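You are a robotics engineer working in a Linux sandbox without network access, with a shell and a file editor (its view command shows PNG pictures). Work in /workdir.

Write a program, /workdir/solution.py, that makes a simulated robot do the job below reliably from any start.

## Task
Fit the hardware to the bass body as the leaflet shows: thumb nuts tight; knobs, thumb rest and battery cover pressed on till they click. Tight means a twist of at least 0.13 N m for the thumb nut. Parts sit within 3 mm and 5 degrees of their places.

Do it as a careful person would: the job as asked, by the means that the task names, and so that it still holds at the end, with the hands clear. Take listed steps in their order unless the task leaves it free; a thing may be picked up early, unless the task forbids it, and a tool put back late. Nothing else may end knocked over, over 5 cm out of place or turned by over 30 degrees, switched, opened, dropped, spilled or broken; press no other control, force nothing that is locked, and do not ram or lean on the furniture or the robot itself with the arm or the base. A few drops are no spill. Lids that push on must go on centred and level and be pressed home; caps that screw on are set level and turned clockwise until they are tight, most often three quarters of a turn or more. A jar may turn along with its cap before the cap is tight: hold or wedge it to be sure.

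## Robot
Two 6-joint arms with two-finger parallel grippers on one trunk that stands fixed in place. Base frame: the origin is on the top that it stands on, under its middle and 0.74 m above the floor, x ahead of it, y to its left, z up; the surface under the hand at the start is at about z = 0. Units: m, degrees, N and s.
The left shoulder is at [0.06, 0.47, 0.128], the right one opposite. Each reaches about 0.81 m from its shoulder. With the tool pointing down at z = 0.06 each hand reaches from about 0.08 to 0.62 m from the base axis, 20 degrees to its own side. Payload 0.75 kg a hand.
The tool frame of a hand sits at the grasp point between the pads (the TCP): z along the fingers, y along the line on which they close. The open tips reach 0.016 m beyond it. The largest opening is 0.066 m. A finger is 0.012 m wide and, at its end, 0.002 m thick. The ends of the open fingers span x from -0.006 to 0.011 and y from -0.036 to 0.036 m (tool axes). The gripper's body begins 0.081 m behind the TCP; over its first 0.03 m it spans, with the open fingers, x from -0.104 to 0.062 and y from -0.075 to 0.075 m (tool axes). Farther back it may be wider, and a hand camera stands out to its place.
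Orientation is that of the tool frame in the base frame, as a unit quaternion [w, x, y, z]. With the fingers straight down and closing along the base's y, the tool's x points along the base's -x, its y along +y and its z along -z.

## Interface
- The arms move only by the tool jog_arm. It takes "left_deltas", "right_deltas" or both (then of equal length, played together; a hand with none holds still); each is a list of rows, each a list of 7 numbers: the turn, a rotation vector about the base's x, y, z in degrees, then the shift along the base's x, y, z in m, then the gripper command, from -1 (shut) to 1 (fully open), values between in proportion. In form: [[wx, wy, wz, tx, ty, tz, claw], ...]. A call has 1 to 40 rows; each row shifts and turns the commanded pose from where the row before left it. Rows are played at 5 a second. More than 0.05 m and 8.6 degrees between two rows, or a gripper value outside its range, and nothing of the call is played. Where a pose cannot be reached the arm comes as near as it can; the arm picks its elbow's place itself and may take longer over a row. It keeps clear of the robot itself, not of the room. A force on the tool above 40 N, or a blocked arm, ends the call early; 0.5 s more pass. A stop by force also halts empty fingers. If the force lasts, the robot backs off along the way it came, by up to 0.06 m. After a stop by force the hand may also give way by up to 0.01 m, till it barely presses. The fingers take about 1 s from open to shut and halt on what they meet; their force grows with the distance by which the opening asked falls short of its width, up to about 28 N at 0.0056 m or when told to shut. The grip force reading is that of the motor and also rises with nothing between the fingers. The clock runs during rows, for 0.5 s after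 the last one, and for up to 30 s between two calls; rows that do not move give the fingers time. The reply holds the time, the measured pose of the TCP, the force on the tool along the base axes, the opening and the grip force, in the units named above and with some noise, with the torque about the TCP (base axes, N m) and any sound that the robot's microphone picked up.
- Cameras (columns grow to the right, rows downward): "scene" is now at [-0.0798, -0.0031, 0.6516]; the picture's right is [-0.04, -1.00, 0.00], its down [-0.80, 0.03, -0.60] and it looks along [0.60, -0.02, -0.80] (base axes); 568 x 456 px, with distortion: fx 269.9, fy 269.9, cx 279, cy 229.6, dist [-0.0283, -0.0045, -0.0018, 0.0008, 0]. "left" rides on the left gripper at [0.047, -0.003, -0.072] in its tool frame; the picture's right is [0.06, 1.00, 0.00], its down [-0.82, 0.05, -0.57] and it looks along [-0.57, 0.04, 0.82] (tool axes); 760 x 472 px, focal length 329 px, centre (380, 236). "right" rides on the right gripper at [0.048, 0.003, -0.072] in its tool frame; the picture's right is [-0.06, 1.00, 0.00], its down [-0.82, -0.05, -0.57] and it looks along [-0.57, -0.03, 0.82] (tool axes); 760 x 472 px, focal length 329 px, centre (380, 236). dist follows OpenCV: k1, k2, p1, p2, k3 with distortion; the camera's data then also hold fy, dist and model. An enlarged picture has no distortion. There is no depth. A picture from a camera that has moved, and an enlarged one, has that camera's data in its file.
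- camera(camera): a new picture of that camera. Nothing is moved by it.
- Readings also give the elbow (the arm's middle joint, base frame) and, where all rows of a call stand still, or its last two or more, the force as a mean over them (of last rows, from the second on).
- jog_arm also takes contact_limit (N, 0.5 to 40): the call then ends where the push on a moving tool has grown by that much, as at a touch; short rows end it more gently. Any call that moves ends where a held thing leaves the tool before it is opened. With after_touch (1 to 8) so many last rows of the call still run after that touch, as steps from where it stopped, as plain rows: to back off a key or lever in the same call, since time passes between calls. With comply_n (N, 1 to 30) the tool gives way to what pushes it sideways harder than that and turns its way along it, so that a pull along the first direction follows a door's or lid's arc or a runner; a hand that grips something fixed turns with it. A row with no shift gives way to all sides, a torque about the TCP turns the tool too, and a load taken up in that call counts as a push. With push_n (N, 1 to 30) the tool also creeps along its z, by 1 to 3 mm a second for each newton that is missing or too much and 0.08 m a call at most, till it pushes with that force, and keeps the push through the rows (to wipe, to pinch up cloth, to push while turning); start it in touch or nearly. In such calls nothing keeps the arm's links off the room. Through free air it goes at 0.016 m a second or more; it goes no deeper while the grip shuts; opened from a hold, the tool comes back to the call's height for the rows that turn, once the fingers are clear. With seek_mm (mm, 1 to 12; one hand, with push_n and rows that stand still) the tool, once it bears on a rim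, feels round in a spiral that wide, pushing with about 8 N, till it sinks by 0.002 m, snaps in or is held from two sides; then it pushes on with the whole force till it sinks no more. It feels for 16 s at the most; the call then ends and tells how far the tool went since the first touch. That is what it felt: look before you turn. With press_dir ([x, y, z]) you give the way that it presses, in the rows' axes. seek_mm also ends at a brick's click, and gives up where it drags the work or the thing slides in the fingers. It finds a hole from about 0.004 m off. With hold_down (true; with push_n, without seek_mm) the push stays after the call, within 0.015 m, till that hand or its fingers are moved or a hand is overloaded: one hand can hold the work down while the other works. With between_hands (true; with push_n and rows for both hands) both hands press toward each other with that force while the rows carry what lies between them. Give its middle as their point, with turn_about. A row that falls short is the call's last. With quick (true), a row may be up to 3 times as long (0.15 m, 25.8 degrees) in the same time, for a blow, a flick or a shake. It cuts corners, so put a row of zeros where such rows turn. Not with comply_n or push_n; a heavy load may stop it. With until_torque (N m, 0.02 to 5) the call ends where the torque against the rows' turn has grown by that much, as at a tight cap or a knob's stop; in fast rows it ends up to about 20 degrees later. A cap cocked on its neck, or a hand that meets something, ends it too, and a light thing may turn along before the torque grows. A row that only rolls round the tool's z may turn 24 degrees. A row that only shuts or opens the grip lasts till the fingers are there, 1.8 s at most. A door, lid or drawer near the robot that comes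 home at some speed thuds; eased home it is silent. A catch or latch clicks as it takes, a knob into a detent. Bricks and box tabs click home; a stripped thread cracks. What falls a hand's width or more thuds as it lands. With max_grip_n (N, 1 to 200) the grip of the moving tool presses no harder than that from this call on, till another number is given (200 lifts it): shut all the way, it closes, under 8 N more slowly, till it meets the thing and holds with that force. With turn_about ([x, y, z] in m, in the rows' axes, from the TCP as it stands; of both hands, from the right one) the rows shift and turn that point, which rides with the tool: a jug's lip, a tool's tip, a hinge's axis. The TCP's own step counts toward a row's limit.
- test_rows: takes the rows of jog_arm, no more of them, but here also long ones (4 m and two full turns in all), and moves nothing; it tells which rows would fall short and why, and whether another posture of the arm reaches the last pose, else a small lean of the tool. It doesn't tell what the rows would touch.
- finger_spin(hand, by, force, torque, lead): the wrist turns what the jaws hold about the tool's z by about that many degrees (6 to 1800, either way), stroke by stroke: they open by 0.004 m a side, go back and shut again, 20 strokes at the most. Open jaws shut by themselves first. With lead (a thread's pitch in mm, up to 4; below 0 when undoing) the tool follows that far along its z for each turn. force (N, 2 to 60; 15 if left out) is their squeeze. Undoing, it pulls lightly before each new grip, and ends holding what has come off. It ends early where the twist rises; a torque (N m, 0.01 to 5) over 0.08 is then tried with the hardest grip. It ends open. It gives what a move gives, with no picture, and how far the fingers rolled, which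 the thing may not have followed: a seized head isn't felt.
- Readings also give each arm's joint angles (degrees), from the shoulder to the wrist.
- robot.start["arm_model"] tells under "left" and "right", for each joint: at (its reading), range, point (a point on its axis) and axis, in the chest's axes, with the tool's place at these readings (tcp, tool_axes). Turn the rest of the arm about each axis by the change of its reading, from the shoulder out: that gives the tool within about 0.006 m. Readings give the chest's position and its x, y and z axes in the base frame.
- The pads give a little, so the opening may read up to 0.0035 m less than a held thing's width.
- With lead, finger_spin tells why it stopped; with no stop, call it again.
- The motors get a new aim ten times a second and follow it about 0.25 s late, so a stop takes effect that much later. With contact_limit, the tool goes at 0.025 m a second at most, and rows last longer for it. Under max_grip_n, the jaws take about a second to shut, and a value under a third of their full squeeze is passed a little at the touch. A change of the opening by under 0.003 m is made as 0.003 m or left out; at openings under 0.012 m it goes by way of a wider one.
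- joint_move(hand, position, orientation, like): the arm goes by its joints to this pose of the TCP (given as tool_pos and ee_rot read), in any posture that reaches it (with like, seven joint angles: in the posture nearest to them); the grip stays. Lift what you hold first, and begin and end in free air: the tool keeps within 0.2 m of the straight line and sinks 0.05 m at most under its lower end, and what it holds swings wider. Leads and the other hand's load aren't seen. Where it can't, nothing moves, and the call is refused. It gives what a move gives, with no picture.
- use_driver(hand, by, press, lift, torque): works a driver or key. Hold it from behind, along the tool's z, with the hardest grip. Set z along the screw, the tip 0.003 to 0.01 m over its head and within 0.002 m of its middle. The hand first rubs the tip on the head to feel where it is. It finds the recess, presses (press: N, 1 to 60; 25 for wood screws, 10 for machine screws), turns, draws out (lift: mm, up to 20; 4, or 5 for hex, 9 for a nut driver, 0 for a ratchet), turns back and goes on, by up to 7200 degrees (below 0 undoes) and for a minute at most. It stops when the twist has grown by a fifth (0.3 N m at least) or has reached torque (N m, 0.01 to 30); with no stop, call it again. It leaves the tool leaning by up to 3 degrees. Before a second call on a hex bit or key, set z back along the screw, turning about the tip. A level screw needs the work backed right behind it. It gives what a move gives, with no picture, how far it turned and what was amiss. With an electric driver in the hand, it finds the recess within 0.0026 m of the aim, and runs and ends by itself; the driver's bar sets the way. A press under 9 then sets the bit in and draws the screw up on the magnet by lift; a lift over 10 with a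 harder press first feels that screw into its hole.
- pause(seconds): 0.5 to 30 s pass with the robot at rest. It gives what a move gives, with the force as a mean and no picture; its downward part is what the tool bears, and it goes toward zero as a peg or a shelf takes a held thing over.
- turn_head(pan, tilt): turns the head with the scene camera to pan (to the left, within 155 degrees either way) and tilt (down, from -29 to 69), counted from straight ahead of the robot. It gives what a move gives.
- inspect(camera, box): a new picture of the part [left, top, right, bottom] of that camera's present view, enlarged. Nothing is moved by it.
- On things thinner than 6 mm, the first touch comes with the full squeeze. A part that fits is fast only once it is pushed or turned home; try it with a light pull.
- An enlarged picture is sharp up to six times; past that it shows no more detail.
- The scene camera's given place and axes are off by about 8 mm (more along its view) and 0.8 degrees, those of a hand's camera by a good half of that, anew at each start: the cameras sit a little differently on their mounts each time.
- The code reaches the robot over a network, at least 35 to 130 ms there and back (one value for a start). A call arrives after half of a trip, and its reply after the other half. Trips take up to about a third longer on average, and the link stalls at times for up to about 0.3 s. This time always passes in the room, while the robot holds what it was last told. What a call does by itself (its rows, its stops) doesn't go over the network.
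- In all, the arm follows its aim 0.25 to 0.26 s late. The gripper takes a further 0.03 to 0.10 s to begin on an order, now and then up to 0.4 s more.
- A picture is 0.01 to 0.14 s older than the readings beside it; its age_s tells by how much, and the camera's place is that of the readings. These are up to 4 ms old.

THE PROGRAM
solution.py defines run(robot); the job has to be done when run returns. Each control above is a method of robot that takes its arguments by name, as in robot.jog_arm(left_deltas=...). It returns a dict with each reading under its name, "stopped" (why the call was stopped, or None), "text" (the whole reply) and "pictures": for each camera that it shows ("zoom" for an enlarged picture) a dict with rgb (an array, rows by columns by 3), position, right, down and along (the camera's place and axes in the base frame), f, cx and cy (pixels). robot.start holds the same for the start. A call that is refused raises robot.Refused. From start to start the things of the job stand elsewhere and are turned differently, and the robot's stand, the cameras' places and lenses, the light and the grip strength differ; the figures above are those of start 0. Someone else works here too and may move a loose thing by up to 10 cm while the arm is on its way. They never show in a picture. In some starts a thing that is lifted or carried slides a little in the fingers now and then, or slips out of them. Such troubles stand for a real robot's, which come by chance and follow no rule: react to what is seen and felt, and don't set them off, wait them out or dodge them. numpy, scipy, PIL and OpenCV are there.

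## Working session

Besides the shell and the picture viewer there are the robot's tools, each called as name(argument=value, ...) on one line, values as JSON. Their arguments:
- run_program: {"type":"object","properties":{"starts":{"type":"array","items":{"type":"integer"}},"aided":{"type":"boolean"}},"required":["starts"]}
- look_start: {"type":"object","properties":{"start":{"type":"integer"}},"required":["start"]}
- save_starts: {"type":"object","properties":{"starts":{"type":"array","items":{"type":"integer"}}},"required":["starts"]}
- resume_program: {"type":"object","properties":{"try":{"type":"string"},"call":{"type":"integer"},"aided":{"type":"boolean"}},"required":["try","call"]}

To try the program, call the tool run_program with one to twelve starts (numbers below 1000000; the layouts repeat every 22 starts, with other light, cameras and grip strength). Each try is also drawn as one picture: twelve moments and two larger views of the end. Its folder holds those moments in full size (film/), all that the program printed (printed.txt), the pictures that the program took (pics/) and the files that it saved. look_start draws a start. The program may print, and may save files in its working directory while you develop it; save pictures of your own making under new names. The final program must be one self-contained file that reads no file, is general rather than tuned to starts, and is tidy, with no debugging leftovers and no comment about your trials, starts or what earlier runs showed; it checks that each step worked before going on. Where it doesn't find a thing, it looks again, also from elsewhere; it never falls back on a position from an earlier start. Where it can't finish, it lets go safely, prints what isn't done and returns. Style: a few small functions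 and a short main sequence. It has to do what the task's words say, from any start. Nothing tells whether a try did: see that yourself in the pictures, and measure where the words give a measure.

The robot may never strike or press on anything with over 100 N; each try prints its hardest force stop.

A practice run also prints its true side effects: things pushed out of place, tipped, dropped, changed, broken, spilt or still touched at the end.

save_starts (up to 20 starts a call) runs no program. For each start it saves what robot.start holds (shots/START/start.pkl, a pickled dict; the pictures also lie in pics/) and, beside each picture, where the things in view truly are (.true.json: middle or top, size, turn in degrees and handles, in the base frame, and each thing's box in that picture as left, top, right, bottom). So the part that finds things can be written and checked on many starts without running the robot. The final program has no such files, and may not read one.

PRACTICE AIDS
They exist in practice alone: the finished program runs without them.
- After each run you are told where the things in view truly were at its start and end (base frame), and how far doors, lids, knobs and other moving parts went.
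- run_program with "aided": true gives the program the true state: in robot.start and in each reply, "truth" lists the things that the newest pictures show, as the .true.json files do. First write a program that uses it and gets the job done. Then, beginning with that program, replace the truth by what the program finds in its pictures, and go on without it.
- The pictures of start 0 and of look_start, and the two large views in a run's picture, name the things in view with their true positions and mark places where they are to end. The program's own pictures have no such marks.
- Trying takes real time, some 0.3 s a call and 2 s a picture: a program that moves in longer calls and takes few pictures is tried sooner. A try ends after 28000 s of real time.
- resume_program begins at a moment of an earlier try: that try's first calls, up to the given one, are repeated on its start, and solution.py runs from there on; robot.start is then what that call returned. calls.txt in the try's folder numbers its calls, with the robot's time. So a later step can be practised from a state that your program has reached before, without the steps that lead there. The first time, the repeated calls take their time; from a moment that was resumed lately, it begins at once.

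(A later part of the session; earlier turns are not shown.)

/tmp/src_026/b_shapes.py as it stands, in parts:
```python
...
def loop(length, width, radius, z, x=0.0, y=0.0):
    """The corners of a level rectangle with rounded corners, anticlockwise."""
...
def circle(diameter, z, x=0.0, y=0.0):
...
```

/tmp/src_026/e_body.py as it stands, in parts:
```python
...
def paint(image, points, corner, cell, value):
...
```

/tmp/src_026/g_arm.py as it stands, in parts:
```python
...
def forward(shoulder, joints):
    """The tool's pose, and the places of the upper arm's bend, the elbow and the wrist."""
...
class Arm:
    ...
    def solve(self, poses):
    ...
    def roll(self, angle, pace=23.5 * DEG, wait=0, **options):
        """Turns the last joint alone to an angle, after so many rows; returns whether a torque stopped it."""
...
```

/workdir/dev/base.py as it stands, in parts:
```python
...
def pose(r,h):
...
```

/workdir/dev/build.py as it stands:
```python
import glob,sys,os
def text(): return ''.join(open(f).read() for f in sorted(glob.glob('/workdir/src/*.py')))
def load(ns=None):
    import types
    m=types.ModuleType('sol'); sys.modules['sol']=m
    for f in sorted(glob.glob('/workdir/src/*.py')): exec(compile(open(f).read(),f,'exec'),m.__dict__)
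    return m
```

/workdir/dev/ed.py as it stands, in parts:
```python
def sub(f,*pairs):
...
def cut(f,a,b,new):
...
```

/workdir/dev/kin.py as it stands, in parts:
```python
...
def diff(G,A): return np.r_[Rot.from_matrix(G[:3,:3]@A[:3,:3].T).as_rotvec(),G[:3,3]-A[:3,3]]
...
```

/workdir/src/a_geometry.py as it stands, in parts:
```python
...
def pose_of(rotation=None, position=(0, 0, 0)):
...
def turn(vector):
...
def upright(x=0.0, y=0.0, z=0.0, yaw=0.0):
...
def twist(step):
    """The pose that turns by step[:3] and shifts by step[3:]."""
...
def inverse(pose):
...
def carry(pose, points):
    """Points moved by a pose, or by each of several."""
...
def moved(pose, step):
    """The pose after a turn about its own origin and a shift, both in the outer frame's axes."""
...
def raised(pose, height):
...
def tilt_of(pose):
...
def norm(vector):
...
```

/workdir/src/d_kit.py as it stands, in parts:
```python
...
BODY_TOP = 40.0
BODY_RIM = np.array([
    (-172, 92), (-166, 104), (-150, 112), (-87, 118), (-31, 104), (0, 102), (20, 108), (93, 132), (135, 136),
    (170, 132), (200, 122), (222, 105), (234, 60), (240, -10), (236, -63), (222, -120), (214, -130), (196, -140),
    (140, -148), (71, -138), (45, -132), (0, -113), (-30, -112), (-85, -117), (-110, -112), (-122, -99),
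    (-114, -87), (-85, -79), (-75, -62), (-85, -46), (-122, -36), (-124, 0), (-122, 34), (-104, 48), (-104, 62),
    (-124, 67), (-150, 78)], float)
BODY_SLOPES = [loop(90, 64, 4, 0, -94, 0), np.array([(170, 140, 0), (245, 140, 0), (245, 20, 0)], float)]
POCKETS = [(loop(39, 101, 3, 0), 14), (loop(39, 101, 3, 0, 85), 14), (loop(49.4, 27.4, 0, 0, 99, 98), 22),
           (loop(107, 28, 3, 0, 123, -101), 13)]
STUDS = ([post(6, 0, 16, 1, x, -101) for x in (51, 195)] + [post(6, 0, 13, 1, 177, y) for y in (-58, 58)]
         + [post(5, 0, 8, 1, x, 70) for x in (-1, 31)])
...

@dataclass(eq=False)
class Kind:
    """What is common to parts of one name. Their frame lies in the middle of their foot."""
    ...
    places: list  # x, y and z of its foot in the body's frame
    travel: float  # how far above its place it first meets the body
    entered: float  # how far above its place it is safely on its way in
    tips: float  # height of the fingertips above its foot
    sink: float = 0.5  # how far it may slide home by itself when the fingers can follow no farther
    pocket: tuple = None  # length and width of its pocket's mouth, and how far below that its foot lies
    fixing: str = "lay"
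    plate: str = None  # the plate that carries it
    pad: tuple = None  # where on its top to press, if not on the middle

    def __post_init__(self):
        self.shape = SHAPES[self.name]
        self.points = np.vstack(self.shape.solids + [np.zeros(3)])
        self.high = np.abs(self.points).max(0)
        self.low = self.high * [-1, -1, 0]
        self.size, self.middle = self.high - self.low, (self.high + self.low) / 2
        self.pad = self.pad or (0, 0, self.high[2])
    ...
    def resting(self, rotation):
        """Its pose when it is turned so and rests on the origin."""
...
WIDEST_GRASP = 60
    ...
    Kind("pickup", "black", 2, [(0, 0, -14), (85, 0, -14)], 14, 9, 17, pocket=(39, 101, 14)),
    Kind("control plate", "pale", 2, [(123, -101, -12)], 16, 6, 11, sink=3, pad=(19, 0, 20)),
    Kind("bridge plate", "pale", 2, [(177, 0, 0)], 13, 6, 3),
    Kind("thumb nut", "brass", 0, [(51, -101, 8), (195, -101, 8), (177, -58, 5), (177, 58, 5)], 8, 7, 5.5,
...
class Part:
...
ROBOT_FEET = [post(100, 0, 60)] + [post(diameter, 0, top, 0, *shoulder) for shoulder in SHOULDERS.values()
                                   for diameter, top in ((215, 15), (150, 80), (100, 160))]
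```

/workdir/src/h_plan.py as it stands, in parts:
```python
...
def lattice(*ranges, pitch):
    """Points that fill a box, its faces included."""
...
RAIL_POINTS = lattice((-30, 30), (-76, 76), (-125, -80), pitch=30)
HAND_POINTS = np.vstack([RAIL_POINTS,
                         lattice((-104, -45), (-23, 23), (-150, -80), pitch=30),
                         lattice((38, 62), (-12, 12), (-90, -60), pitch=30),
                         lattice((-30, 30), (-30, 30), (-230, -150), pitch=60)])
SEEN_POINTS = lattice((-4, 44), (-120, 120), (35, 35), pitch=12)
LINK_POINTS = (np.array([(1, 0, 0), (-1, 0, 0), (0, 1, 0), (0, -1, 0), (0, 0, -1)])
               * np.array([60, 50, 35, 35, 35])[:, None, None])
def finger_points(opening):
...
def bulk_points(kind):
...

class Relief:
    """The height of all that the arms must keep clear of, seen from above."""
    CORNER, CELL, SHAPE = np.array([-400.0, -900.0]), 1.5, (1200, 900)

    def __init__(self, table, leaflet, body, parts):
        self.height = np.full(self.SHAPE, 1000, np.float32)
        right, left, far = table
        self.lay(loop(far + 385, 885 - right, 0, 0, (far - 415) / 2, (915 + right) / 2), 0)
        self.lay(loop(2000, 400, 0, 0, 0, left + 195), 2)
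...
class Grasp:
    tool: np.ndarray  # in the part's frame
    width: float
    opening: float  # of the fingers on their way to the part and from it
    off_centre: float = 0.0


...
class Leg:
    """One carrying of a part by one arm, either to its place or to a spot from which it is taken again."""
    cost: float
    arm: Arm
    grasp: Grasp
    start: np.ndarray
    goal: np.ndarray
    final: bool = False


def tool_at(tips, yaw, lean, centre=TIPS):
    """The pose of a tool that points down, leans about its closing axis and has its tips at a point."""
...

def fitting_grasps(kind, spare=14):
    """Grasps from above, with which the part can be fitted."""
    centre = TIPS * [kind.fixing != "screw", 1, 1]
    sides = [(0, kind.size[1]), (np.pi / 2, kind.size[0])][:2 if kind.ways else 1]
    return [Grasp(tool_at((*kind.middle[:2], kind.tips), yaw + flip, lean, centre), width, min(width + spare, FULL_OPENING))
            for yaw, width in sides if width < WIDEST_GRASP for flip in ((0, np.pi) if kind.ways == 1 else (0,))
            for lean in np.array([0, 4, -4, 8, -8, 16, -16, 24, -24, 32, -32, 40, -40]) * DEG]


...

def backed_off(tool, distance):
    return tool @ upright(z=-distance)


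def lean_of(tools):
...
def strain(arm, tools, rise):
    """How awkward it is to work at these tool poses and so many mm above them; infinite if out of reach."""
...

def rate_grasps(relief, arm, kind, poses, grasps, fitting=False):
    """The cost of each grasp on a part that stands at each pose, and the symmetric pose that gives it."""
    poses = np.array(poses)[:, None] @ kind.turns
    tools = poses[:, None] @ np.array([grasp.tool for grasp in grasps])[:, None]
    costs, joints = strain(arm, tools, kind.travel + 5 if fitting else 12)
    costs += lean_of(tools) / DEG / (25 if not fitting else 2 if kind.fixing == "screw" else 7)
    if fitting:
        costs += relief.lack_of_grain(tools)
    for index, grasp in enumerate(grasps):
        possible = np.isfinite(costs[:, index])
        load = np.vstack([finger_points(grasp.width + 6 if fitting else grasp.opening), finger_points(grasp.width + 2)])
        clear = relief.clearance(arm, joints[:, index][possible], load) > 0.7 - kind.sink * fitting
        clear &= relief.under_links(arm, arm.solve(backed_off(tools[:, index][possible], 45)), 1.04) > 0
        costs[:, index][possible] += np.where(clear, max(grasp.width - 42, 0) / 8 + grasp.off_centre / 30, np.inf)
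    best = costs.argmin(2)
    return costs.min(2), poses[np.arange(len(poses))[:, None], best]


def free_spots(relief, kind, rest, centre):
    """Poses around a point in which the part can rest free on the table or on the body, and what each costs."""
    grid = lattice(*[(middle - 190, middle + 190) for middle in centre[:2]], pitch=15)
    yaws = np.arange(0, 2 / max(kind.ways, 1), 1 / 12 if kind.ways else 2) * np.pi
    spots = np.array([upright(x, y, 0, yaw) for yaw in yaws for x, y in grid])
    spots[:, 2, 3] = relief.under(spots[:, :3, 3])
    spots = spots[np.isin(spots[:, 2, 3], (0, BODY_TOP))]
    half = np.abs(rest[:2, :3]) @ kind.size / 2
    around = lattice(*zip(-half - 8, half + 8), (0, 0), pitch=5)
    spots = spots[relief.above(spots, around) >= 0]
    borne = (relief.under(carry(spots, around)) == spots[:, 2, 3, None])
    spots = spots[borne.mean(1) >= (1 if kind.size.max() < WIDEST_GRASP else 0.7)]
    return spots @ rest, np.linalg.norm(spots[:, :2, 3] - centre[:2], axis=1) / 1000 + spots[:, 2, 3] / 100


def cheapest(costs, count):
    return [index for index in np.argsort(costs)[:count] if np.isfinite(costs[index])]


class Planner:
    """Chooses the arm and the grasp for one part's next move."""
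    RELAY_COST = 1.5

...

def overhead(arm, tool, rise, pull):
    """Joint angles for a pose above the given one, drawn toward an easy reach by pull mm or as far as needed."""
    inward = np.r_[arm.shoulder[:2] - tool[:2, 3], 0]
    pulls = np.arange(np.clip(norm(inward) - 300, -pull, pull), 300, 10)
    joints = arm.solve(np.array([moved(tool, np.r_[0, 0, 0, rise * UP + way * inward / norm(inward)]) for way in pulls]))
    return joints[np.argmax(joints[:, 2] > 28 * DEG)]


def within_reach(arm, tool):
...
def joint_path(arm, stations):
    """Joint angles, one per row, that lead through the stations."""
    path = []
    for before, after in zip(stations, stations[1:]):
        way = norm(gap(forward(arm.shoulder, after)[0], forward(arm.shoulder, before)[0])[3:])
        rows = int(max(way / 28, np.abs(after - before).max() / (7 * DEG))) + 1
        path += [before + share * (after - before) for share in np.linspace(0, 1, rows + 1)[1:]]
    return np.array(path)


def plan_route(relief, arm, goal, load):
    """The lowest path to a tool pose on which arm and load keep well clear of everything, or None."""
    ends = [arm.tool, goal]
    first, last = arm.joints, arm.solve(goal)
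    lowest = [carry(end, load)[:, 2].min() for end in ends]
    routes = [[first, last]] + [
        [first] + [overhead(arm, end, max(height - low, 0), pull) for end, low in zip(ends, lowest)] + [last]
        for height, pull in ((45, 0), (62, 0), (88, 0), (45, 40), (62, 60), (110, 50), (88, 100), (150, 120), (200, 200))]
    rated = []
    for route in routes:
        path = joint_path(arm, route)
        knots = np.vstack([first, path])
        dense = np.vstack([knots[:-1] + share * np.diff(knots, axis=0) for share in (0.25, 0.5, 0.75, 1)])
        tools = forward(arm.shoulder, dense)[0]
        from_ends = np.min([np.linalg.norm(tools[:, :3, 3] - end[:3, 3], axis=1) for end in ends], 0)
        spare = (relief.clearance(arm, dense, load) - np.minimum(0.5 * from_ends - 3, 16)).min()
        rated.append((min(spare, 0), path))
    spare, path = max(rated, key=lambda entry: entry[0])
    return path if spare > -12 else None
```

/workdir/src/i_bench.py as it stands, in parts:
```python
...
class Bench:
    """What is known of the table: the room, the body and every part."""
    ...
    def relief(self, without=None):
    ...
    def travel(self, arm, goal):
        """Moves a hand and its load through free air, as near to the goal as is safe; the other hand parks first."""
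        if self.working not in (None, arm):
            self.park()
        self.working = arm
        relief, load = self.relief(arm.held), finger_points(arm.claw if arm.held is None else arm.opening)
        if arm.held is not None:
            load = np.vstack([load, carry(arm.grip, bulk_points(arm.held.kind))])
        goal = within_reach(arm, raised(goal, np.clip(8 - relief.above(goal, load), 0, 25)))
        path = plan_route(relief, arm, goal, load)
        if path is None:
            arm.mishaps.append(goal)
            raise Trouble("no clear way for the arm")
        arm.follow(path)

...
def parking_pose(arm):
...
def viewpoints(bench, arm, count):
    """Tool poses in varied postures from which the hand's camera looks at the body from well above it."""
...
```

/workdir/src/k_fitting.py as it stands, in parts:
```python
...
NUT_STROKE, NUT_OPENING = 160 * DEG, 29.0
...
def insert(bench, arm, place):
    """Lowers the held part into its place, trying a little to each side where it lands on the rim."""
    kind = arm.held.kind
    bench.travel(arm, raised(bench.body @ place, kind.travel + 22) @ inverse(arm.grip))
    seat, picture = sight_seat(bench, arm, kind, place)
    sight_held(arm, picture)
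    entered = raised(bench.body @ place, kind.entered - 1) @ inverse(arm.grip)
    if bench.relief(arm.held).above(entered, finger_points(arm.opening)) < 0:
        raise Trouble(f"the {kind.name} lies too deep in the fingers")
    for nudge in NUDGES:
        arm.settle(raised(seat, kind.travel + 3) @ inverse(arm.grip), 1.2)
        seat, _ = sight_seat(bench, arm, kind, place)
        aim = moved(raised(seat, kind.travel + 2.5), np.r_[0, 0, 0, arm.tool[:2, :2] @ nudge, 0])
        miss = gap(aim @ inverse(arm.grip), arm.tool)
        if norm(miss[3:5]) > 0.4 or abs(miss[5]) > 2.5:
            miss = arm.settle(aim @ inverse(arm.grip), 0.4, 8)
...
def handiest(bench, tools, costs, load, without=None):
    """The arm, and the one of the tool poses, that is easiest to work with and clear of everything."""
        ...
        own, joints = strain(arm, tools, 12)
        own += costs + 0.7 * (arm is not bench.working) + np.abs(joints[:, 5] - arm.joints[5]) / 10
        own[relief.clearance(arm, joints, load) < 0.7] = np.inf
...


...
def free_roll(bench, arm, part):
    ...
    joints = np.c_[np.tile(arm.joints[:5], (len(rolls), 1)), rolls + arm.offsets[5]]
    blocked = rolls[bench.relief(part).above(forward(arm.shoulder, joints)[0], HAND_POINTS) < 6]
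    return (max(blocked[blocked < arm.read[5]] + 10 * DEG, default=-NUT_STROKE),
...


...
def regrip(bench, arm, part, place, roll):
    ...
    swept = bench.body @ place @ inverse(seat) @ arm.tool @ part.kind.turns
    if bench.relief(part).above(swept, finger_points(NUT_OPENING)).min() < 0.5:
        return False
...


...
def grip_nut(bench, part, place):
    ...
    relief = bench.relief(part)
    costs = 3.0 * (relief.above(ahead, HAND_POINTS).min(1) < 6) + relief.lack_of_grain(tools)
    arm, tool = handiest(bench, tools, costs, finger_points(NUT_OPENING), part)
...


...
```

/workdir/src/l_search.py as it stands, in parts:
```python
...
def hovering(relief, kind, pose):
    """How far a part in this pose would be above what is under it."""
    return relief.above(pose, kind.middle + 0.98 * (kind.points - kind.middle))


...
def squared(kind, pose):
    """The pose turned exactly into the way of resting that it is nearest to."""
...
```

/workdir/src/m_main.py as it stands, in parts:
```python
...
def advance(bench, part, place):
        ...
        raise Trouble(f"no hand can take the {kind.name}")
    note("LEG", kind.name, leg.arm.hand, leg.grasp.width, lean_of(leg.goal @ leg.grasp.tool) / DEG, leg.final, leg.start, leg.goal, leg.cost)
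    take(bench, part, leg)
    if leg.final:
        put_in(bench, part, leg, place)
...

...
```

```bash
cd /workdir && cp -r src /tmp/src_027
cd dev && python3 - <<'E'
from ed import *
cut('h_plan.py','class Relief:','@dataclass(eq=False)\nclass Grasp','''def link_points(arm, joints):
    bend, elbow, wrist = forward(arm.shoulder, joints)[1]
    links = np.stack([bend, elbow, wrist, (2 * elbow + wrist) / 3, (elbow + 2 * wrist) / 3], -2)
    return (links[..., None, :] + LINK_POINTS).reshape(links.shape[:-2] + (25, 3))


class Relief:
    """All that the arms must keep clear of: a map of heights, and the tall things that stand around it."""
    CORNER, CELL, SHAPE = np.array([-400.0, -900.0]), 1.5, (1200, 900)

    def __init__(self, table, leaflet, body, parts):
        self.table, self.leaflet, self.height = table, leaflet, np.zeros(self.SHAPE, np.float32)
        self.lay(loop(2000, 400, 0, 0, 0, table[1] + 195), 2)
        rim = carry(body, np.insert(BODY_RIM, 2, -1, axis=1))
        for side in zip(rim, np.roll(rim, 1, 0)):
            self.add(np.array(side), 3)
        self.lay(rim, BODY_TOP)
        for patch in BODY_SLOPES:
            self.lay(carry(body, patch), BODY_TOP - 1, lower=True)
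        for mouth, depth in POCKETS:
            self.lay(carry(body, mouth), BODY_TOP - depth, lower=True)
        for stud in STUDS:
            self.add(carry(body, stud), 1)
        for solid in ROBOT_FEET:
            self.add(solid, 5)
        for part in parts:
            for solid in part.kind.shape.solids:
                self.add(carry(part.pose, solid), 3 if part.place is None else 0.3)

    def lay(self, points, height, lower=False):
        mask = np.zeros(self.SHAPE, np.uint8)
        paint(mask, points, self.CORNER, self.CELL, 1)
        self.height[(mask > 0) & ((self.height > height) | (not lower))] = height

    def add(self, solid, margin):
        plan = solid[:, None, :2] + margin * circle(2, 0)[:, :2]
        hull = cv2.convexHull(plan.reshape(-1, 2).astype(np.float32))[:, 0]
        low = np.clip(np.floor((hull.min(0) - self.CORNER) / self.CELL).astype(int), 0, None)
        high = np.ceil((hull.max(0) - self.CORNER) / self.CELL).astype(int) + 1
        window = self.height[low[1]:high[1], low[0]:high[0]]
        mask = np.zeros(window.shape, np.uint8)
        if mask.size:
            paint(mask, hull, self.CORNER + low * self.CELL, self.CELL, 1)
            np.maximum(window, mask * np.float32(solid[:, 2].max()), out=window)

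    def under(self, points):
        cells = np.rint((points[..., :2] - self.CORNER) / self.CELL).astype(int)
        return self.height[np.clip(cells[..., 1], 0, self.SHAPE[0] - 1), np.clip(cells[..., 0], 0, self.SHAPE[1] - 1)]

    def above(self, points):
        """The least height of some points over the map."""
        return (points[..., 2] - self.under(points)).min(-1)

    def room(self, points):
        """How near some points may still come to the robot's mast, the walls and the leaflet."""
        x, y, z = np.moveaxis(points, -1, 0)
        back, side, _ = np.moveaxis(carry(inverse(self.leaflet), points), -1, 0)
        mast = np.hypot(np.maximum(x - 20, 0), np.maximum(np.abs(y) - 20, 0)) - 27
        leaflet = np.maximum.reduce([z / 2 - 0.87 * back, np.abs(side) - 212, z - 262]) - 10
        return np.minimum.reduce([mast, leaflet, y - self.table[0] - 15, self.table[2] - x - 15]).min(-1)

    def clear_by(self, points):
        """The lesser of height and room; room has a margin in it already, so it counts double."""
        return np.minimum(self.above(points), 2 * self.room(points))

    def clearance(self, arm, joints, load):
        """How clear of everything the arm's links, its hand, and the points of a load are."""
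        tool = forward(arm.shoulder, joints)[0]
        hand = carry(tool, HAND_POINTS)
        rail = hand[..., :len(RAIL_POINTS), :]
        off_shoulder = (np.linalg.norm(rail[..., :2] - arm.shoulder[:2], axis=-1)
                        - np.interp(rail[..., 2], (130, 230, 270), (111, 80, 0)))
        points = np.concatenate([hand - 6 * UP, link_points(arm, joints), carry(tool, load)], -2)
        return np.minimum(off_shoulder.min(-1), self.clear_by(points))

    def cramp(self, arm, tools):
        """A cost for tool poses that leave the arm little room to come and go."""
        links = self.room(link_points(arm, arm.solve(backed_off(tools, 45))))
        room = np.minimum(links + 15, self.room(carry(tools, HAND_POINTS)))
        return np.where(links > 2, np.maximum(40 - room, 0) / 30, np.inf)

    def lack_of_grain(self, tools):
        """A cost for tool poses from which the hand's camera sees little of the body's bare top."""
        patches = carry(tools, SEEN_POINTS)[..., None, :] + lattice((-9, 9), (-9, 9), (0, 0), pitch=18)
        return 15 * np.maximum(0.1 - (self.under(patches) == BODY_TOP).all(-1).mean(-1), 0)


''')
sub('h_plan.py','    off_centre: float = 0.0\n','    cost: float = 0.0\n')
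cut('h_plan.py','def fitting_grasps','def backed_off','''def grasps_across(kind, yaw, width, tips, spare, most=40):
    """Grasps from above that close along one line and lean in various ways."""
    centre = TIPS * [kind.fixing != "screw", 1, 1]
    return [Grasp(tool_at((0, 0, tips), yaw + flip, lean * DEG, centre), width, min(width + spare, FULL_OPENING))
            for flip in ((0, np.pi) if kind.ways == 1 else (0,))
            for lean in (0, 4, -4, 8, -8, 16, -16, 24, -24, 32, -32, 40, -40) if abs(lean) <= most]


def fitting_grasps(kind, spare):
    """Grasps from above, with which the part can be fitted."""
    sides = [(0, kind.size[1]), (np.pi / 2, kind.size[0])][:2 if kind.ways else 1]
    return sum((grasps_across(kind, yaw, width, kind.tips, spare) for yaw, width in sides if width < WIDEST_GRASP), [])


def carrying_grasps(kind, spare):
    """Grasps from above; a long part may also be taken nearer to an end, or lengthwise by its handle."""
    grasps, length = fitting_grasps(kind, spare), kind.size * (kind.size > WIDEST_GRASP)
    grasps += [replace(grasp, tool=pose_of(None, share * length) @ grasp.tool, cost=norm(share * length) / 30)
               for grasp in grasps for share in (0.18, -0.18, 0.36, -0.36) if length.any()]
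    if kind.handle:
        grasps += [replace(grasp, cost=2.5) for grasp in grasps_across(kind, *kind.handle, min(spare, 10), most=24)]
    return grasps


def turning_grasps(kind, spare):
    """Grasps on the part's middle from all around."""
    frames = [turn([0, 0, np.pi / 2]), np.eye(3), turn([np.pi / 2, 0, 0])]
    return [Grasp(pose_of(frame, kind.middle) @ tool_at((0, 0, 0), flip, lean) @ upright(z=2), width,
                  min(width + spare, FULL_OPENING))
            for frame, width in zip(frames, kind.size) if width < WIDEST_GRASP
            for flip in (0, np.pi) for lean in np.arange(0, 360, 11.25) * DEG]


def tipping(kind, grasp, rest):
    """A small turn about the closing axis that spares the hand a steep lean; let go, the part falls back to rest."""
    pivot = pose_of(grasp.tool[:3, :3], kind.middle)
    tips = np.array([pivot @ twist(np.r_[0, angle * DEG, 0, 0, 0, 0]) @ inverse(pivot)
                     for angle in (0, 11.25, -11.25, 22.5, -22.5)])
    return tips[np.maximum(lean_of(rest @ tips @ grasp.tool), 35 * DEG).argmin()]


''')
cut('h_plan.py','def rate_grasps','def overhead','''def rate_grasps(relief, arm, kind, poses, grasps, fitting=False):
    """The cost of each grasp on a part that stands at each pose, and the symmetric pose that gives it."""
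    poses = np.array(poses)[:, None] @ kind.turns
    costs = np.full((len(poses), len(grasps), len(kind.turns)), np.inf)
    for index, grasp in enumerate(grasps):
        tools = poses @ grasp.tool
        cost, joints = strain(arm, tools, kind.travel + 5 if fitting else 12)
        load = np.vstack([finger_points(grasp.width + 6 if fitting else grasp.opening), finger_points(grasp.width + 2)])
        possible = np.isfinite(cost)
        possible[possible] = relief.clearance(arm, joints[possible], load) > 0.7 - kind.sink * fitting
        cost += lean_of(tools) / DEG / (25 if not fitting else 2 if kind.fixing == "screw" else 7)
        cost += max(grasp.width - 42, 0) / 8 + grasp.cost + (relief.lack_of_grain(tools) if fitting else 0)
        costs[:, index][possible] = cost[possible] + relief.cramp(arm, tools[possible])
    return costs.min(2), poses[np.arange(len(poses))[:, None], costs.argmin(2)]


def free_spots(relief, kind, rest, centre, pitch):
    """Poses around a point in which the part can rest free on the table or on the body, and what each costs."""
    grid = lattice(*[(middle - 190, middle + 190) for middle in centre[:2]], pitch=pitch)
    ways = kind.ways if abs(rest[2, 2]) > 0.5 else 1
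    yaws = np.arange(0, 360 / ways, pitch) * DEG if ways else [0]
    spots = np.array([upright(x, y, 0, yaw) for yaw in yaws for x, y in grid])
    spots[:, 2, 3] = relief.under(spots[:, :3, 3])
    spots = spots[np.isin(spots[:, 2, 3], (0, BODY_TOP))]
    half = np.abs(rest[:2, :3]) @ kind.size / 2 + (8 if pitch < 20 else 20)
    around = carry(spots, lattice(*zip(-half, half), (0, 0), pitch=5))
    borne = (relief.under(around) == spots[:, 2, 3, None]).mean(1)
    spots = spots[(relief.clear_by(around) >= 0) & (borne >= (1 if kind.size.max() < WIDEST_GRASP else 0.7))]
    return spots @ rest, np.linalg.norm(spots[:, :2, 3] - centre[:2], axis=1) / 1000 + spots[:, 2, 3] / 100


def cheapest(costs, count):
    return [index for index in np.argsort(costs)[:count] if np.isfinite(costs[index])]


class Planner:
    """Chooses the arm and the grasp for one part's next move."""
    RELAY_COST = 1.5

    def __init__(self, relief, arms, part):
        self.relief, self.arms, self.part, self.kind = relief, arms, part, part.kind

    def rate(self, arm, poses, grasps, fitting=False):
        return rate_grasps(self.relief, arm, self.kind, poses, grasps, fitting)

    def rate_taking(self, arm, grasps):
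        """Costs and poses for taking the part where it lies."""
        return [rated[0] for rated in self.rate(arm, [self.part.pose], grasps)]

    def laying(self, arm, grasps, spots, spot_costs, tipped=False):
        """The best leg that takes the part with one of the grasps and sets it on one of the spots."""
        costs, starts = self.rate_taking(arm, grasps)
        spots, spot_costs = spots[np.isfinite(spot_costs)], spot_costs[np.isfinite(spot_costs)]
        if not len(spots):
            return []
        leans = lean_of(spots[0] @ np.array([grasp.tool for grasp in grasps]))
        legs = []
        for index in cheapest(np.where(leans < 85 * DEG, costs + leans ** 2, np.inf), 8):
            grasp = grasps[index]
            tip = tipping(self.kind, grasp, spots[0]) if tipped else np.eye(4)
            laying, goals = self.rate(arm, spots, [replace(grasp, tool=tip @ grasp.tool)])
            laying = laying[:, 0] + costs[index] + spot_costs
            goal = goals[laying.argmin(), 0]
            lift = carry(goal, self.kind.points)[:, 2].min() - carry(goal @ tip, self.kind.points)[:, 2].min()
            legs.append(Leg(laying.min(), arm, grasp, starts[index], raised(goal @ tip, lift), "turn" if tipped else "relay"))
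        return legs

    def toward(self, seat, spare):
        """Legs that bring an upright part to its seat, or to a spot from which it gets there better."""
        grasps, legs = fitting_grasps(self.kind, spare), []
        taking = {arm: self.rate_taking(arm, grasps) for arm in self.arms}
        fitting = {arm: [rated[0] for rated in self.rate(arm, [seat], grasps, True)] for arm in self.arms}
        for arm in self.arms:
            legs += [Leg(*entry, "fit") for entry in zip(taking[arm][0] + fitting[arm][0], [arm] * len(grasps), grasps,
                                                         taking[arm][1], fitting[arm][1])]
        least = sum(min(costs.min() for costs, _ in rated.values()) for rated in (taking, fitting))
        if min(leg.cost for leg in legs) >= least + self.RELAY_COST:
            spots, spot_costs = free_spots(self.relief, self.kind, np.eye(4), (300, 0), 15)
            onward = np.full(len(spots), np.inf)
            for arm in self.arms:
                for index in cheapest(fitting[arm][0], 5):
                    onward = np.minimum(onward, self.rate(arm, spots, [grasps[index]])[0][:, 0] + fitting[arm][0][index])
            for arm in self.arms:
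                legs += self.laying(arm, carrying_grasps(self.kind, spare), spots, spot_costs + onward + self.RELAY_COST)
        return legs

    def turning(self, rest, onto, spare):
        """Legs that set a fallen part down in a resting pose, where it can be turned onto the next one."""
        grasps = turning_grasps(self.kind, spare)
        centre = np.clip(self.part.pose[:2, 3], (220, -380), (380, 380))
        spots, costs = free_spots(self.relief, self.kind, rest, centre, 30)
        onward = [grasp for grasp in grasps
                  if lean_of(rest @ grasp.tool) < 36 * DEG and lean_of(onto @ grasp.tool) < 58 * DEG]
        onward = sorted(onward, key=lambda grasp: lean_of(rest @ grasp.tool))[:8]
        costs += np.min([self.rate(arm, spots, onward)[0].min(1, initial=np.inf) for arm in self.arms], 0)
        return sum((self.laying(arm, grasps, spots, costs, True) for arm in self.arms), [])

    def choices(self, seat):
        if tilt_of(self.part.pose) < 10 * DEG:
            yield from (self.toward(seat, spare) for spare in (14, 7))
        standing, on_side = self.kind.rests[0], self.kind.on_side
        as_it_lies = self.kind.resting(squared(self.kind, self.part.pose)[:3, :3])
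        for rest, onto in ((standing, standing), (on_side, standing), (as_it_lies, on_side)):
            yield from (self.turning(rest, onto, spare) for spare in (14, 7))

    def next_leg(self, seat):
        """The best leg, or None if no hand can take the part."""
        for legs in self.choices(seat):
            leg = min(legs, key=lambda leg: leg.cost, default=None)
            if leg and np.isfinite(leg.cost):
                return leg
        return None


''')
sub('h_plan.py','    final: bool = False\n','    purpose: str  # "fit", "relay" or "turn"\n')
cut('h_plan.py','def plan_route','','''def stations(arm, tool, load):
    """Joint angles through which to leave a tool pose or to come to it, and what each costs."""
    low, inward = carry(tool, load)[:, 2].min(), np.r_[OPEN_MIDDLE - tool[:2, 3], 0]
    found = [(0, arm.solve(tool))]
    for height, (pull, shift) in product((45, 62, 88, 130, 200), ((0, 0), (50, 0), (0, 50), (130, 0), (0, 130))):
        aside = moved(tool, np.r_[0, 0, 0, inward * min(shift / (norm(inward) + 1), 1)])
        if height > low or (height == 45 and pull + shift):
            rise = max(height - low, 0)
            found.append((rise + 0.4 * (pull + shift), overhead(arm, aside, rise, pull)))
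    return found


def plan_route(relief, arm, goal, load):
    """The lowest path to a tool pose on which arm and load keep well clear of everything, or None."""
    first, last, ends = arm.joints, arm.solve(goal), np.array([arm.tool[:3, 3], goal[:3, 3]])

    def shortfall(start, end):
        knots = np.vstack([start, joint_path(arm, [start, end])])
        dense = np.vstack([knots[:-1] + share * np.diff(knots, axis=0) for share in (0.25, 0.5, 0.75, 1)])
        from_ends = np.linalg.norm(forward(arm.shoulder, dense)[0][:, None, :3, 3] - ends, axis=2).min(1)
        return max((np.minimum(0.5 * from_ends - 3, 16) - relief.clearance(arm, dense, load)).max(), 0)

    leaving = [(shortfall(first, joints), cost, joints) for cost, joints in stations(arm, arm.tool, load)]
    coming = [(shortfall(joints, last), cost, joints) for cost, joints in stations(arm, goal, load)]
    routes = sorted(((10 * max(one[0], other[0]) + (one[1] + other[1]) / 10, one, other)
                     for one, other in product(leaving, coming)), key=lambda route: route[0])
    best, least = None, np.inf
    for cost, one, other in routes:
        if cost >= least:
            break
        short = max(one[0], other[0], shortfall(one[2], other[2]))
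        if short < 12 and 10 * short + (one[1] + other[1]) / 10 < least:
            best, least = [first, one[2], other[2], last], 10 * short + (one[1] + other[1]) / 10
    return best and joint_path(arm, best)
''')
sub('h_plan.py','''        rows = int(max(way / 28, np.abs(after - before).max() / (7 * DEG))) + 1
''','''        rows = int(max(way / 28, np.abs(after - before).max() / (7 * DEG))) + 1
''','SEEN_POINTS = ','OPEN_MIDDLE = np.array([330, 0])  # where the arms have the most room\nSEEN_POINTS = ')
sub('d_kit.py','''    pad: tuple = None''','''    handle: tuple = None  # yaw, width and fingertip height of a grasp on something on its top
    pad: tuple = None''','sink=3, pad=(19, 0, 20))','sink=3, pad=(19, 0, 20),\n         handle=(np.pi / 2, 5.9, 23.5))','13, 6, 3),','13, 6, 3, handle=(0, 42.2, 7)),')
sub('i_bench.py','relief.above(goal, load)','relief.above(carry(goal, load))')
sub('k_fitting.py','.above(entered, finger_points(arm.opening))','.above(carry(entered, finger_points(arm.opening)))',
 'bench.relief(part).above(forward(arm.shoulder, joints)[0], HAND_POINTS) < 6','bench.relief(part).clear_by(carry(forward(arm.shoulder, joints)[0], HAND_POINTS)) < 6',
 '.above(swept, finger_points(NUT_OPENING))','.above(carry(swept, finger_points(NUT_OPENING)))',
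 'relief.above(ahead, HAND_POINTS).min(1)','relief.clear_by(carry(ahead, HAND_POINTS)).min(1)',
 'own += costs + 0.7 *','own += costs + relief.cramp(arm, tools) + 0.7 *')
sub('l_search.py','relief.above(pose, kind.middle + 0.98 * (kind.points - kind.middle))','relief.above(carry(pose, kind.middle + 0.98 * (kind.points - kind.middle)))')
sub('m_main.py','leg.final, leg.start','leg.purpose, leg.start','if leg.final:','if leg.purpose == "fit":')
E
grep -n "above(\|under_links\|\.final" ../src/*.py | cut -c1-170; cat dv.py
```

```text
../src/f_parts.py:32:    def above(value, low, high):
../src/f_parts.py:35:    maps = {"black": above(-light, 0.5, 0.9) * above(cool, -0.5, -0.3) * above(-cool, -0.9, -0.6),
../src/f_parts.py:36:            "blue": above(cool, 0.6, 0.9),
../src/f_parts.py:37:            "brass": above(-cool, 0.15, 0.45) * above(green, -0.05, 0.05),
../src/f_parts.py:38:            "pale": above(cool, 0.06, 0.14) * above(light, -1.1, -0.8) * above(-cool, -0.9, -0.6),
../src/f_parts.py:39:            "red": above(-green, 0.25, 0.45) * above(-cool, 0.2, 0.5)}
../src/h_plan.py:80:    def above(self, points):
../src/h_plan.py:94:        return np.minimum(self.above(points), 2 * self.room(points))
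../src/i_bench.py:42:        goal = within_reach(arm, raised(goal, np.clip(8 - relief.above(carry(goal, load)), 0, 25)))
../src/k_fitting.py:47:    if bench.relief(arm.held).above(carry(entered, finger_points(arm.opening))) < 0:
../src/k_fitting.py:158:    if bench.relief(part).above(carry(swept, finger_points(NUT_OPENING))).min() < 0.5:
../src/l_search.py:37:    return relief.above(carry(pose, kind.middle + 0.98 * (kind.points - kind.middle)))
import sys; sys.path.insert(0,'/workdir/dev')
import build; S=build.load()
globals().update({k:v for k,v in S.__dict__.items() if not k.startswith('__')})
import pickle,glob,json,time,os
import data as D
from sheet import sheet
np.set_printoptions(precision=2,suppress=True,linewidth=160)
def mm(C): C=C.copy(); C[:3,3]*=1000; return C
def campose(p): return mm(D.cam_pose(p))
def toolpose(r,h): return mm(D.read_pose(r,h))
def sh(d): return f"{np.round(np.degrees(d[:3]),2)} {np.round(d[3:],2)}"
def overlay(view,items,size=300,gamma=0.6,half=None,centre=None,spacing=5):
    """crop around first item with outline dots"""
    shape,pose=items[0][:2]
    u=view.project(carry(pose,np.vstack(shape.solids+shape.marks)))
    u=np.clip(u,-10,np.array(view.rgb.shape[1::-1])+10)
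    c=(u.max(0)+u.min(0))/2 if centre is None else centre; half=half or (u.max(0)-u.min(0)).max()*0.6+4; k=size/(2*half)
    M=np.array([[k,0,size/2-k*c[0]],[0,k,size/2-k*c[1]]])
    im=cv2.warpAffine(view.rgb,M,(size,size),flags=cv2.INTER_CUBIC); im=(255*(im/255.)**gamma).astype(np.uint8)
    for j,it in enumerate(items):
        P,n=outline(view,it[0],it[1],max(spacing/k,1)); u=view.project(carry(it[1],P)); ok=view.shows(u)
        for p in (u@M[:,:2].T+M[:,2])[ok]:
            x,y=np.rint(p).astype(int)
            if 0<=x<size and 0<=y<size: im[y,x]=it[2] if len(it)>2 else (0,255,0)
    return im
def label(im,t): im=np.ascontiguousarray(im); cv2.putText(im,t,(2,12),0,0.42,(0,255,255),1); return im
def fit_params(make,theta,obs,doubt,rounds=4,reach=1.0,sig=None,verbose=True):
    """obs: list of [view,pose,extra]; make(theta dict, extra)->Shape; joint LS on params and poses"""
    names=list(theta); t=np.array([theta[k] for k in names],float); t0=t.copy(); sig=np.array([(sig or {}).get(k,3.0) for k in names])
    priors=[o[1].copy() for o in obs]
    for it in range(rounds):
        H=np.diag(1/sig**2); g=-(t-t0)/sig**2; sup=[]
        for o,pr in zip(obs,priors):
            view=o[0]; shp=make(dict(zip(names,t)),o[2]); F=refine(view,shp,pr,doubt,reach,start=o[1]); o[1]=F.pose; sup.append(F.support)
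            sc=view.scale(o[1][:3,3]); P,n=outline(view,shp,o[1],3); Pw=carry(o[1],P); u=view.project(Pw); ok=view.shows(u); Pw,u,n=Pw[ok],u[ok],n[ok]
            w=max(2,reach*sc*(1-it/rounds)); pl,st=edge_peaks(view,u,n,int(1.5*w)+1); b=np.argmax(st*np.exp(-.5*(pl/w)**2),1); r=np.arange(len(u)); d=pl[r,b]; s=st[r,b]
            wt=0.3*s*s/(s*s+.05**2)/(1+(d/w*1.5)**2)**2
            Jp=pixel_rates(view,Pw,n,o[1][:3,3])*doubt; Jt=[]
            from scipy.spatial import cKDTree
            for k in range(len(t)):
                t2=t.copy(); t2[k]+=0.05; P2,n2=outline(view,make(dict(zip(names,t2)),o[2]),o[1],0.7); u2=view.project(carry(o[1],P2))
                if k==0: P1,n1=outline(view,shp,o[1],0.7); u1=view.project(carry(o[1],P1)); j1=cKDTree(np.c_[u1,n1*3]).query(np.c_[u,n*3])[1]; base=((u1[j1]-u)*n1[j1]).sum(1)
                j=cKDTree(np.c_[u2,n2*3]).query(np.c_[u,n*3])[1]; Jt.append(np.clip((((u2[j]-u)*n2[j]).sum(1)-base)/0.05,-2.5*sc,2.5*sc))
            Jt=np.array(Jt).T; A=Jp.T*wt@Jp+np.eye(6); B=Jt.T*wt@Jp; kn=gap(o[1],pr)/doubt
            H+=Jt.T*wt@Jt-B@np.linalg.solve(A,B.T); g+=Jt.T@(wt*d)-B@np.linalg.solve(A,Jp.T@(wt*d)-kn)
        t=t+np.linalg.solve(H,g)
    sd=np.sqrt(np.diag(np.linalg.inv(H)))
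    if verbose: print(' '.join(f'{k}={v:.2f}({s:.2f})' for k,v,s in zip(names,t,sd)),'| sup',np.round(sup,2))
    return dict(zip(names,t))
NAMES={'preamp module':'preamp','block battery':'battery','dome knob':'knob'}
def truths(tr): return [(NAMES.get(t['name'],t['name']),upright(t['centre'][0]*1000,t['centre'][1]*1000,t['foot_top_z'][0]*1000,t['yaw']*DEG)) for t in tr if t['name']!='bass body']
def load_view(f):
    png,pic,pose,hid,extra=pickle.load(open(f,'rb')); v=View(dict(pic,rgb=cv2.imdecode(png,1)),pose); v.hidden=cv2.imdecode(hid,0); return v,extra
```

```bash
cd /workdir/dev && cat > tplan.py <<'E'
# kinematic dry run of the planner: tplan.py [drop] starts...
from dv import *
class R: pass
rb=R(); rb.start=pickle.load(open('/workdir/shots/0/start.pkl','rb'))
K={k.name:k for k in KINDS}; W=pickle.load(open('/tmp/worlds.pkl','rb')); args=sys.argv[1:]; drop='drop' in args; args=[a for a in args if a!='drop']
def world(s):
    tb,lf,B,T=W[s]; b=Bench(rb); b.table,b.leaflet,b.body=tb,lf,B; b.parts=[Part(K[n],P) for n,P in T]
    for a in b.arms:
        a.read=a.solve(parking_pose(a)); a.follow=(lambda a:lambda path:(setattr(a,'read',path[-1]),ROWS.append(len(path))))(a)
    return b
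def go(b,a,goal):
    try: b.travel(a,goal); return ''
    except Trouble: a.read=a.solve(within_reach(a,goal)); b.working=None; return '!WAY'
def leg_run(b,part,leg,place):
    a,k=leg.arm,part.kind; tool=leg.start@leg.grasp.tool; a.claw=leg.grasp.opening
    over=(carry(leg.start,k.points)[:,2].max()-carry(tool,TIPS)[2])/np.cos(lean_of(tool))
    m=go(b,a,backed_off(tool,over+25)); a.read=a.solve(raised(tool,12)); a.held=part; a.grip=inverse(leg.grasp.tool); a.opening=leg.grasp.width
    m+=go(b,a,raised(leg.goal,k.travel+22 if leg.purpose=='fit' else 20)@leg.grasp.tool); a.held=None
    part.pose=leg.goal
    if leg.purpose=='turn':
        P=squared(k,leg.goal); part.pose=raised(P,carry(leg.goal,k.points)[:,2].min()-carry(P,k.points)[:,2].min())
    if leg.purpose=='fit': part.pose=b.body@place; part.place=place
    a.read=a.solve(within_reach(a,backed_off(leg.goal@leg.grasp.tool,25)))
    return m
def bring(b,part,place):
    msg=''
    for it in range(6):
        leg=Planner(b.relief(part),b.arms,part).next_leg(b.body@place)
        if leg is None: msg+='NONE'; break
        msg+=f"{leg.arm.hand[0].upper()}"+(f"{lean_of(leg.start@leg.grasp.tool)/DEG:.0f}/" if leg.purpose=='turn' else '')+f"{lean_of(leg.goal@leg.grasp.tool)/DEG:.0f}"+('b' if leg.purpose!='fit' and leg.goal[2,3]>35 else '')+(f"c{leg.grasp.cost:.0f}" if leg.grasp.cost else "")+(f"({leg.cost:.1f})" if leg.cost>5.5 and leg.purpose=='fit' else '')
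        msg+=leg_run(b,part,leg,place)
        if leg.purpose=='fit': break
    else: msg+='LOOP'
    part.pose=b.body@place; part.place=place
    return msg
for s in W:
    if args and str(s) not in args: continue
    ROWS=[]; b=world(s); msg=''; t=time.time(); rng=np.random.default_rng(s)
    if not drop:
        for a in b.arms:
            for tool in viewpoints(b,a,8): msg+=go(b,a,tool)
    for k in KINDS:
        msg+=' '+k.name[:2]+k.name[-1]+':'
        for i,place in enumerate(k.places):
            loose=[p for p in b.parts if p.kind is k and p.place is None]
            if not loose: msg+='MISSING'; continue
            part=min(loose,key=lambda p:norm(p.pose[:2,3]-(b.body@place)[:2,3]))
            if drop and (i or 'plate' in k.name): part.pose=b.body@place; part.place=place; continue
            if drop:
                rel=b.relief(part); r=rng.integers(1,len(k.rests)); mid=part.pose[:2,3]+rng.uniform(0,1)*((b.body@place)[:2,3]-part.pose[:2,3])
                while 1:
                    P=upright(*(mid+rng.normal(0,30,2)),0,rng.uniform(0,7))@k.rests[r]; pts=carry(P,bulk_points(k)); u=rel.under(pts)
                    if u.max()==u.min() and u.max() in (0,40) and rel.room(pts)>0: part.pose=raised(P,u.max()); break
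                    mid=mid+rng.normal(0,5,2)
                msg+=f'[{r}]'
            msg+=bring(b,part,place)+','
    print(s,round(time.time()-t),'s rows',sum(ROWS),msg,flush=True)
print('MB',__import__('resource').getrusage(0).ru_maxrss//1024)
E
(python3 tplan.py 22 23 24 25 26 27 > /tmp/p1.txt 2>&1 &) ; python3 tplan.py 28 29 30 31 32 33; sleep 5; cat /tmp/p1.txt
```

```text
28 18 s rows 1416  bay:L0R0, prp:L0bR0, pip:L0,L0, coe:R0c2R0, bre:R0, tht:R0,R0,R0,R8R0, sae:R8,R24R0,R0,R0, knb:L0,L0,L4R0, tht:L0, bar:L0R0,
29 17 s rows 1310  bay:L0, prp:L0, pip:L16,L0, coe:R0bL0, bre:R0, tht:R0bL0,R0bL0,R0,R0, sae:R0,R0,R0,R32R0, knb:L0,L8,L0, tht:L0, bar:L0,
30 13 s rows 1333  bay:L0, prp:L16bR0, pip:L0,L0, coe:R4, bre:R0, tht:R0,R0,R0,R0bL0, sae:R0,R0,R4,R8, knb:L0bR0,L0bR0,L4bR0, tht:L0, bar:L0,
31 14 s rows 1003  bay:L16, prp:L24L0, pip:L0,L0, coe:R24R0, bre:R0, tht:R0,R0,R0,R0, sae:R0,R0,R0,R0, knb:L0,L0,L4, tht:L0, bar:L8,
32 16 s rows 1128  bay:L0R8, prp:L0, pip:L0,L0, coe:R32R0, bre:R0, tht:R0,R0,R0,R0, sae:R0,R0,R0,R0, knb:L0,L0,L0R0, tht:L0, bar:L24(5.8),
33 19 s rows 1520  bay:L16L0, prp:L0bR0, pip:L0,L0, coe:R0, bre:R16(6.0), tht:R0,R0,R24R0,R0bL0, sae:R8,R16,R0bL0,R0bL0, knb:L0bR0,L32bR0,L0bR0, tht:L0, bar:L0,
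MB 510
22 27 s rows 1326  bay:L0R4, prp:L0R0, pip:L0,L0R0, coe:R0, bre:R0, tht:R0,R0,R0,R8R0, sae:R0,R0,R0,R0, knb:L0,L0R0,L8R0, tht:L8, bar:L32R4,
23 21 s rows 1254  bay:L0R0, prp:L8(6.7), pip:L0,L0R0, coe:R0, bre:R0, tht:R0,R0,R0,R0, sae:R0,R0,R0,R0, knb:L0,L0R0,L0R0, tht:L4, bar:L0R0,
24 22 s rows 1246  bay:L0R8, prp:L0, pip:L0,L24R0, coe:R0, bre:R0c2R0, tht:R0,R0,R0,R0, sae:R0,R0,R0,R4, knb:L0,L0,L0R0, tht:L0, bar:L0R8,
25 21 s rows 1394  bay:L0R0, prp:L0R0, pip:L0,L0R0, coe:R0, bre:R0, tht:R0,R0,R0,R16R0, sae:R0,R0,R0,R0, knb:L0,L0R0,L16R0, tht:L4, bar:L0R0,
```

```bash
cd /workdir/dev && sleep 30; cat /tmp/p1.txt | tail -3; (python3 tplan.py drop 22 23 24 25 26 27 > /tmp/p1.txt 2>&1 &) ; python3 tplan.py drop 28 29 30 31 32 33; sleep 20; cat /tmp/p1.txt
```

```text
26 17 s rows 1378  bay:L0, prp:L0bR0, pip:L0,L0, coe:R8, bre:R8, tht:R0,R0,R0,R0bL0, sae:R0,R8,R8,R0L8, knb:L0R0,L0R0,L0R0, tht:L0, bar:L16,
27 25 s rows 1338  bay:L0R0, prp:L0R0, pip:L0,L0R0, coe:R0, bre:R0, tht:R0,R0,R0,R0, sae:R0,R0,R24R0,R0, knb:L4,L0R0,L0R0, tht:L8, bar:L0R0,
MB 510
28 25 s rows 906  bay:[4]R22/45bR0, prp:[3]L34/34R0, pip:[2]L34/34L0, coe: bre: tht:[1]R34/34R34/34R0, sae:[1]R34/34R34/34R0, knb:[1]R22/45L34/34L0, tht:[1]L34/34L34/34L0, bar:[3]L34/34L34/34L0R0,
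29 19 s rows 709  bay:[5]L34/34L0, prp:[1]L34/34L34/34L0, pip:[1]L34/34bL34/34L0, coe: bre: tht:[1]R34/34R34/34R0bL0, sae:[2]R11/56bR4, knb:[2]L23/45L0, tht:[2]L34/34L0, bar:[2]L34/34L0,
30 31 s rows 898  bay:[1]L0/0L34/34L34/34L0, prp:[1]L34/34L34/34L0bR0, pip:[3]L22/45bL34/34L0, coe: bre: tht:[1]R34/34R34/34R0, sae:[1]R11/11R34/34R34/34R0, knb:[2]L0/0L34/34L0bR0, tht:[3]L34/34L0, bar:[3]L34/34L0,
31 33 s rows 940  bay:[3]L11/56bL34/34L0R4, prp:[3]L45/34L34/34L0, pip:[2]L34/34L0, coe: bre: tht:[1]R34/34R34/34R0, sae:[1]R0/0R34/34R34/34R0, knb:[1]L34/34L34/34L0, tht:[1]L34/34L34/34L0, bar:[3]L22/45L34/34L8,
32 27 s rows 918  bay:[5]L23/45L0R8, prp:[1]L34/34L34/34L0, pip:[1]L22/45bL34/34L0, coe: bre: tht:[2]R34/34R0, sae:[2]R34/34R0, knb:[1]L34/34L34/34L0, tht:[1]L34/34L34/34L0, bar:[2]L45/34L34/34L0R8,
33 24 s rows 857  bay:[5]L11/56bL0, prp:[2]L0/0L34/34L0bR0, pip:[3]L34/34bL34/34L0, coe: bre: tht:[2]R34/34R0, sae:[1]R34/34R34/34R8, knb:[2]L22/23L34/34L0bR0, tht:[2]L34/34L0, bar:[1]L22/45L34/34L0,
MB 355
22 23 s rows 900  bay:[4]L34/34L0R4, prp:[2]L23/45R0, pip:[2]L34/34L0, coe: bre: tht:[2]R4/4R34/34R0, sae:[1]R34/34R34/34R0, knb:[1]L34/34R34/34R0, tht:[3]L34/34L8, bar:[3]R34/34R4,
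23 26 s rows 940  bay:[1]L34/34L34/34L0R0, prp:[3]R45/34R0, pip:[3]L34/34bL34/34L0, coe: bre: tht:[1]R34/34R34/34R0, sae:[3]R34/34R34/34R0, knb:[1]L34/34L34/34L0, tht:[2]R34/34L8, bar:[3]R22/45R34/34R0,
24 28 s rows 922  bay:[2]L34/34L0R8, prp:[1]L34/34L23/45R0, pip:[2]L34/34L0, coe: bre: tht:[2]R34/34R0, sae:[2]R0/0R34/34R0, knb:[1]L34/34L34/34L0, tht:[2]L34/34L0, bar:[1]L23/45L34/34L0R8,
25 27 s rows 1017  bay:[3]L34/34L0R0, prp:[1]L34/34L34/34L0R0, pip:[2]L34/34L0, coe: bre: tht:[1]L34/34R34/34L0, sae:[2]R34/34R0, knb:[1]L34/34L34/34L0, tht:[2]L34/34L4, bar:[1]L34/34L34/34L0R0,
26 22 s rows 761  bay:[5]L34/34L0, prp:[2]L34/34L0bR0, pip:[3]L34/34bL34/34L0, coe: bre: tht:[1]R34/34R34/34R0, sae:[1]R34/34R34/34R0, knb:[1]R34/34R34/34R0, tht:[2]L34/34L0, bar:[1]L22/45L34/34L0,
27 29 s rows 811  bay:[1]L0/0L34/34L34/34L0R0, prp:[3]L34/34R0, pip:[3]NONE, coe: bre: tht:[2]R11/11R34/34R0, sae:[1]R34/34R34/34R0, knb:[1]L34/34L34/34R0, tht:[2]L23/45L8, bar:[2]L34/34R0,
MB 354
```

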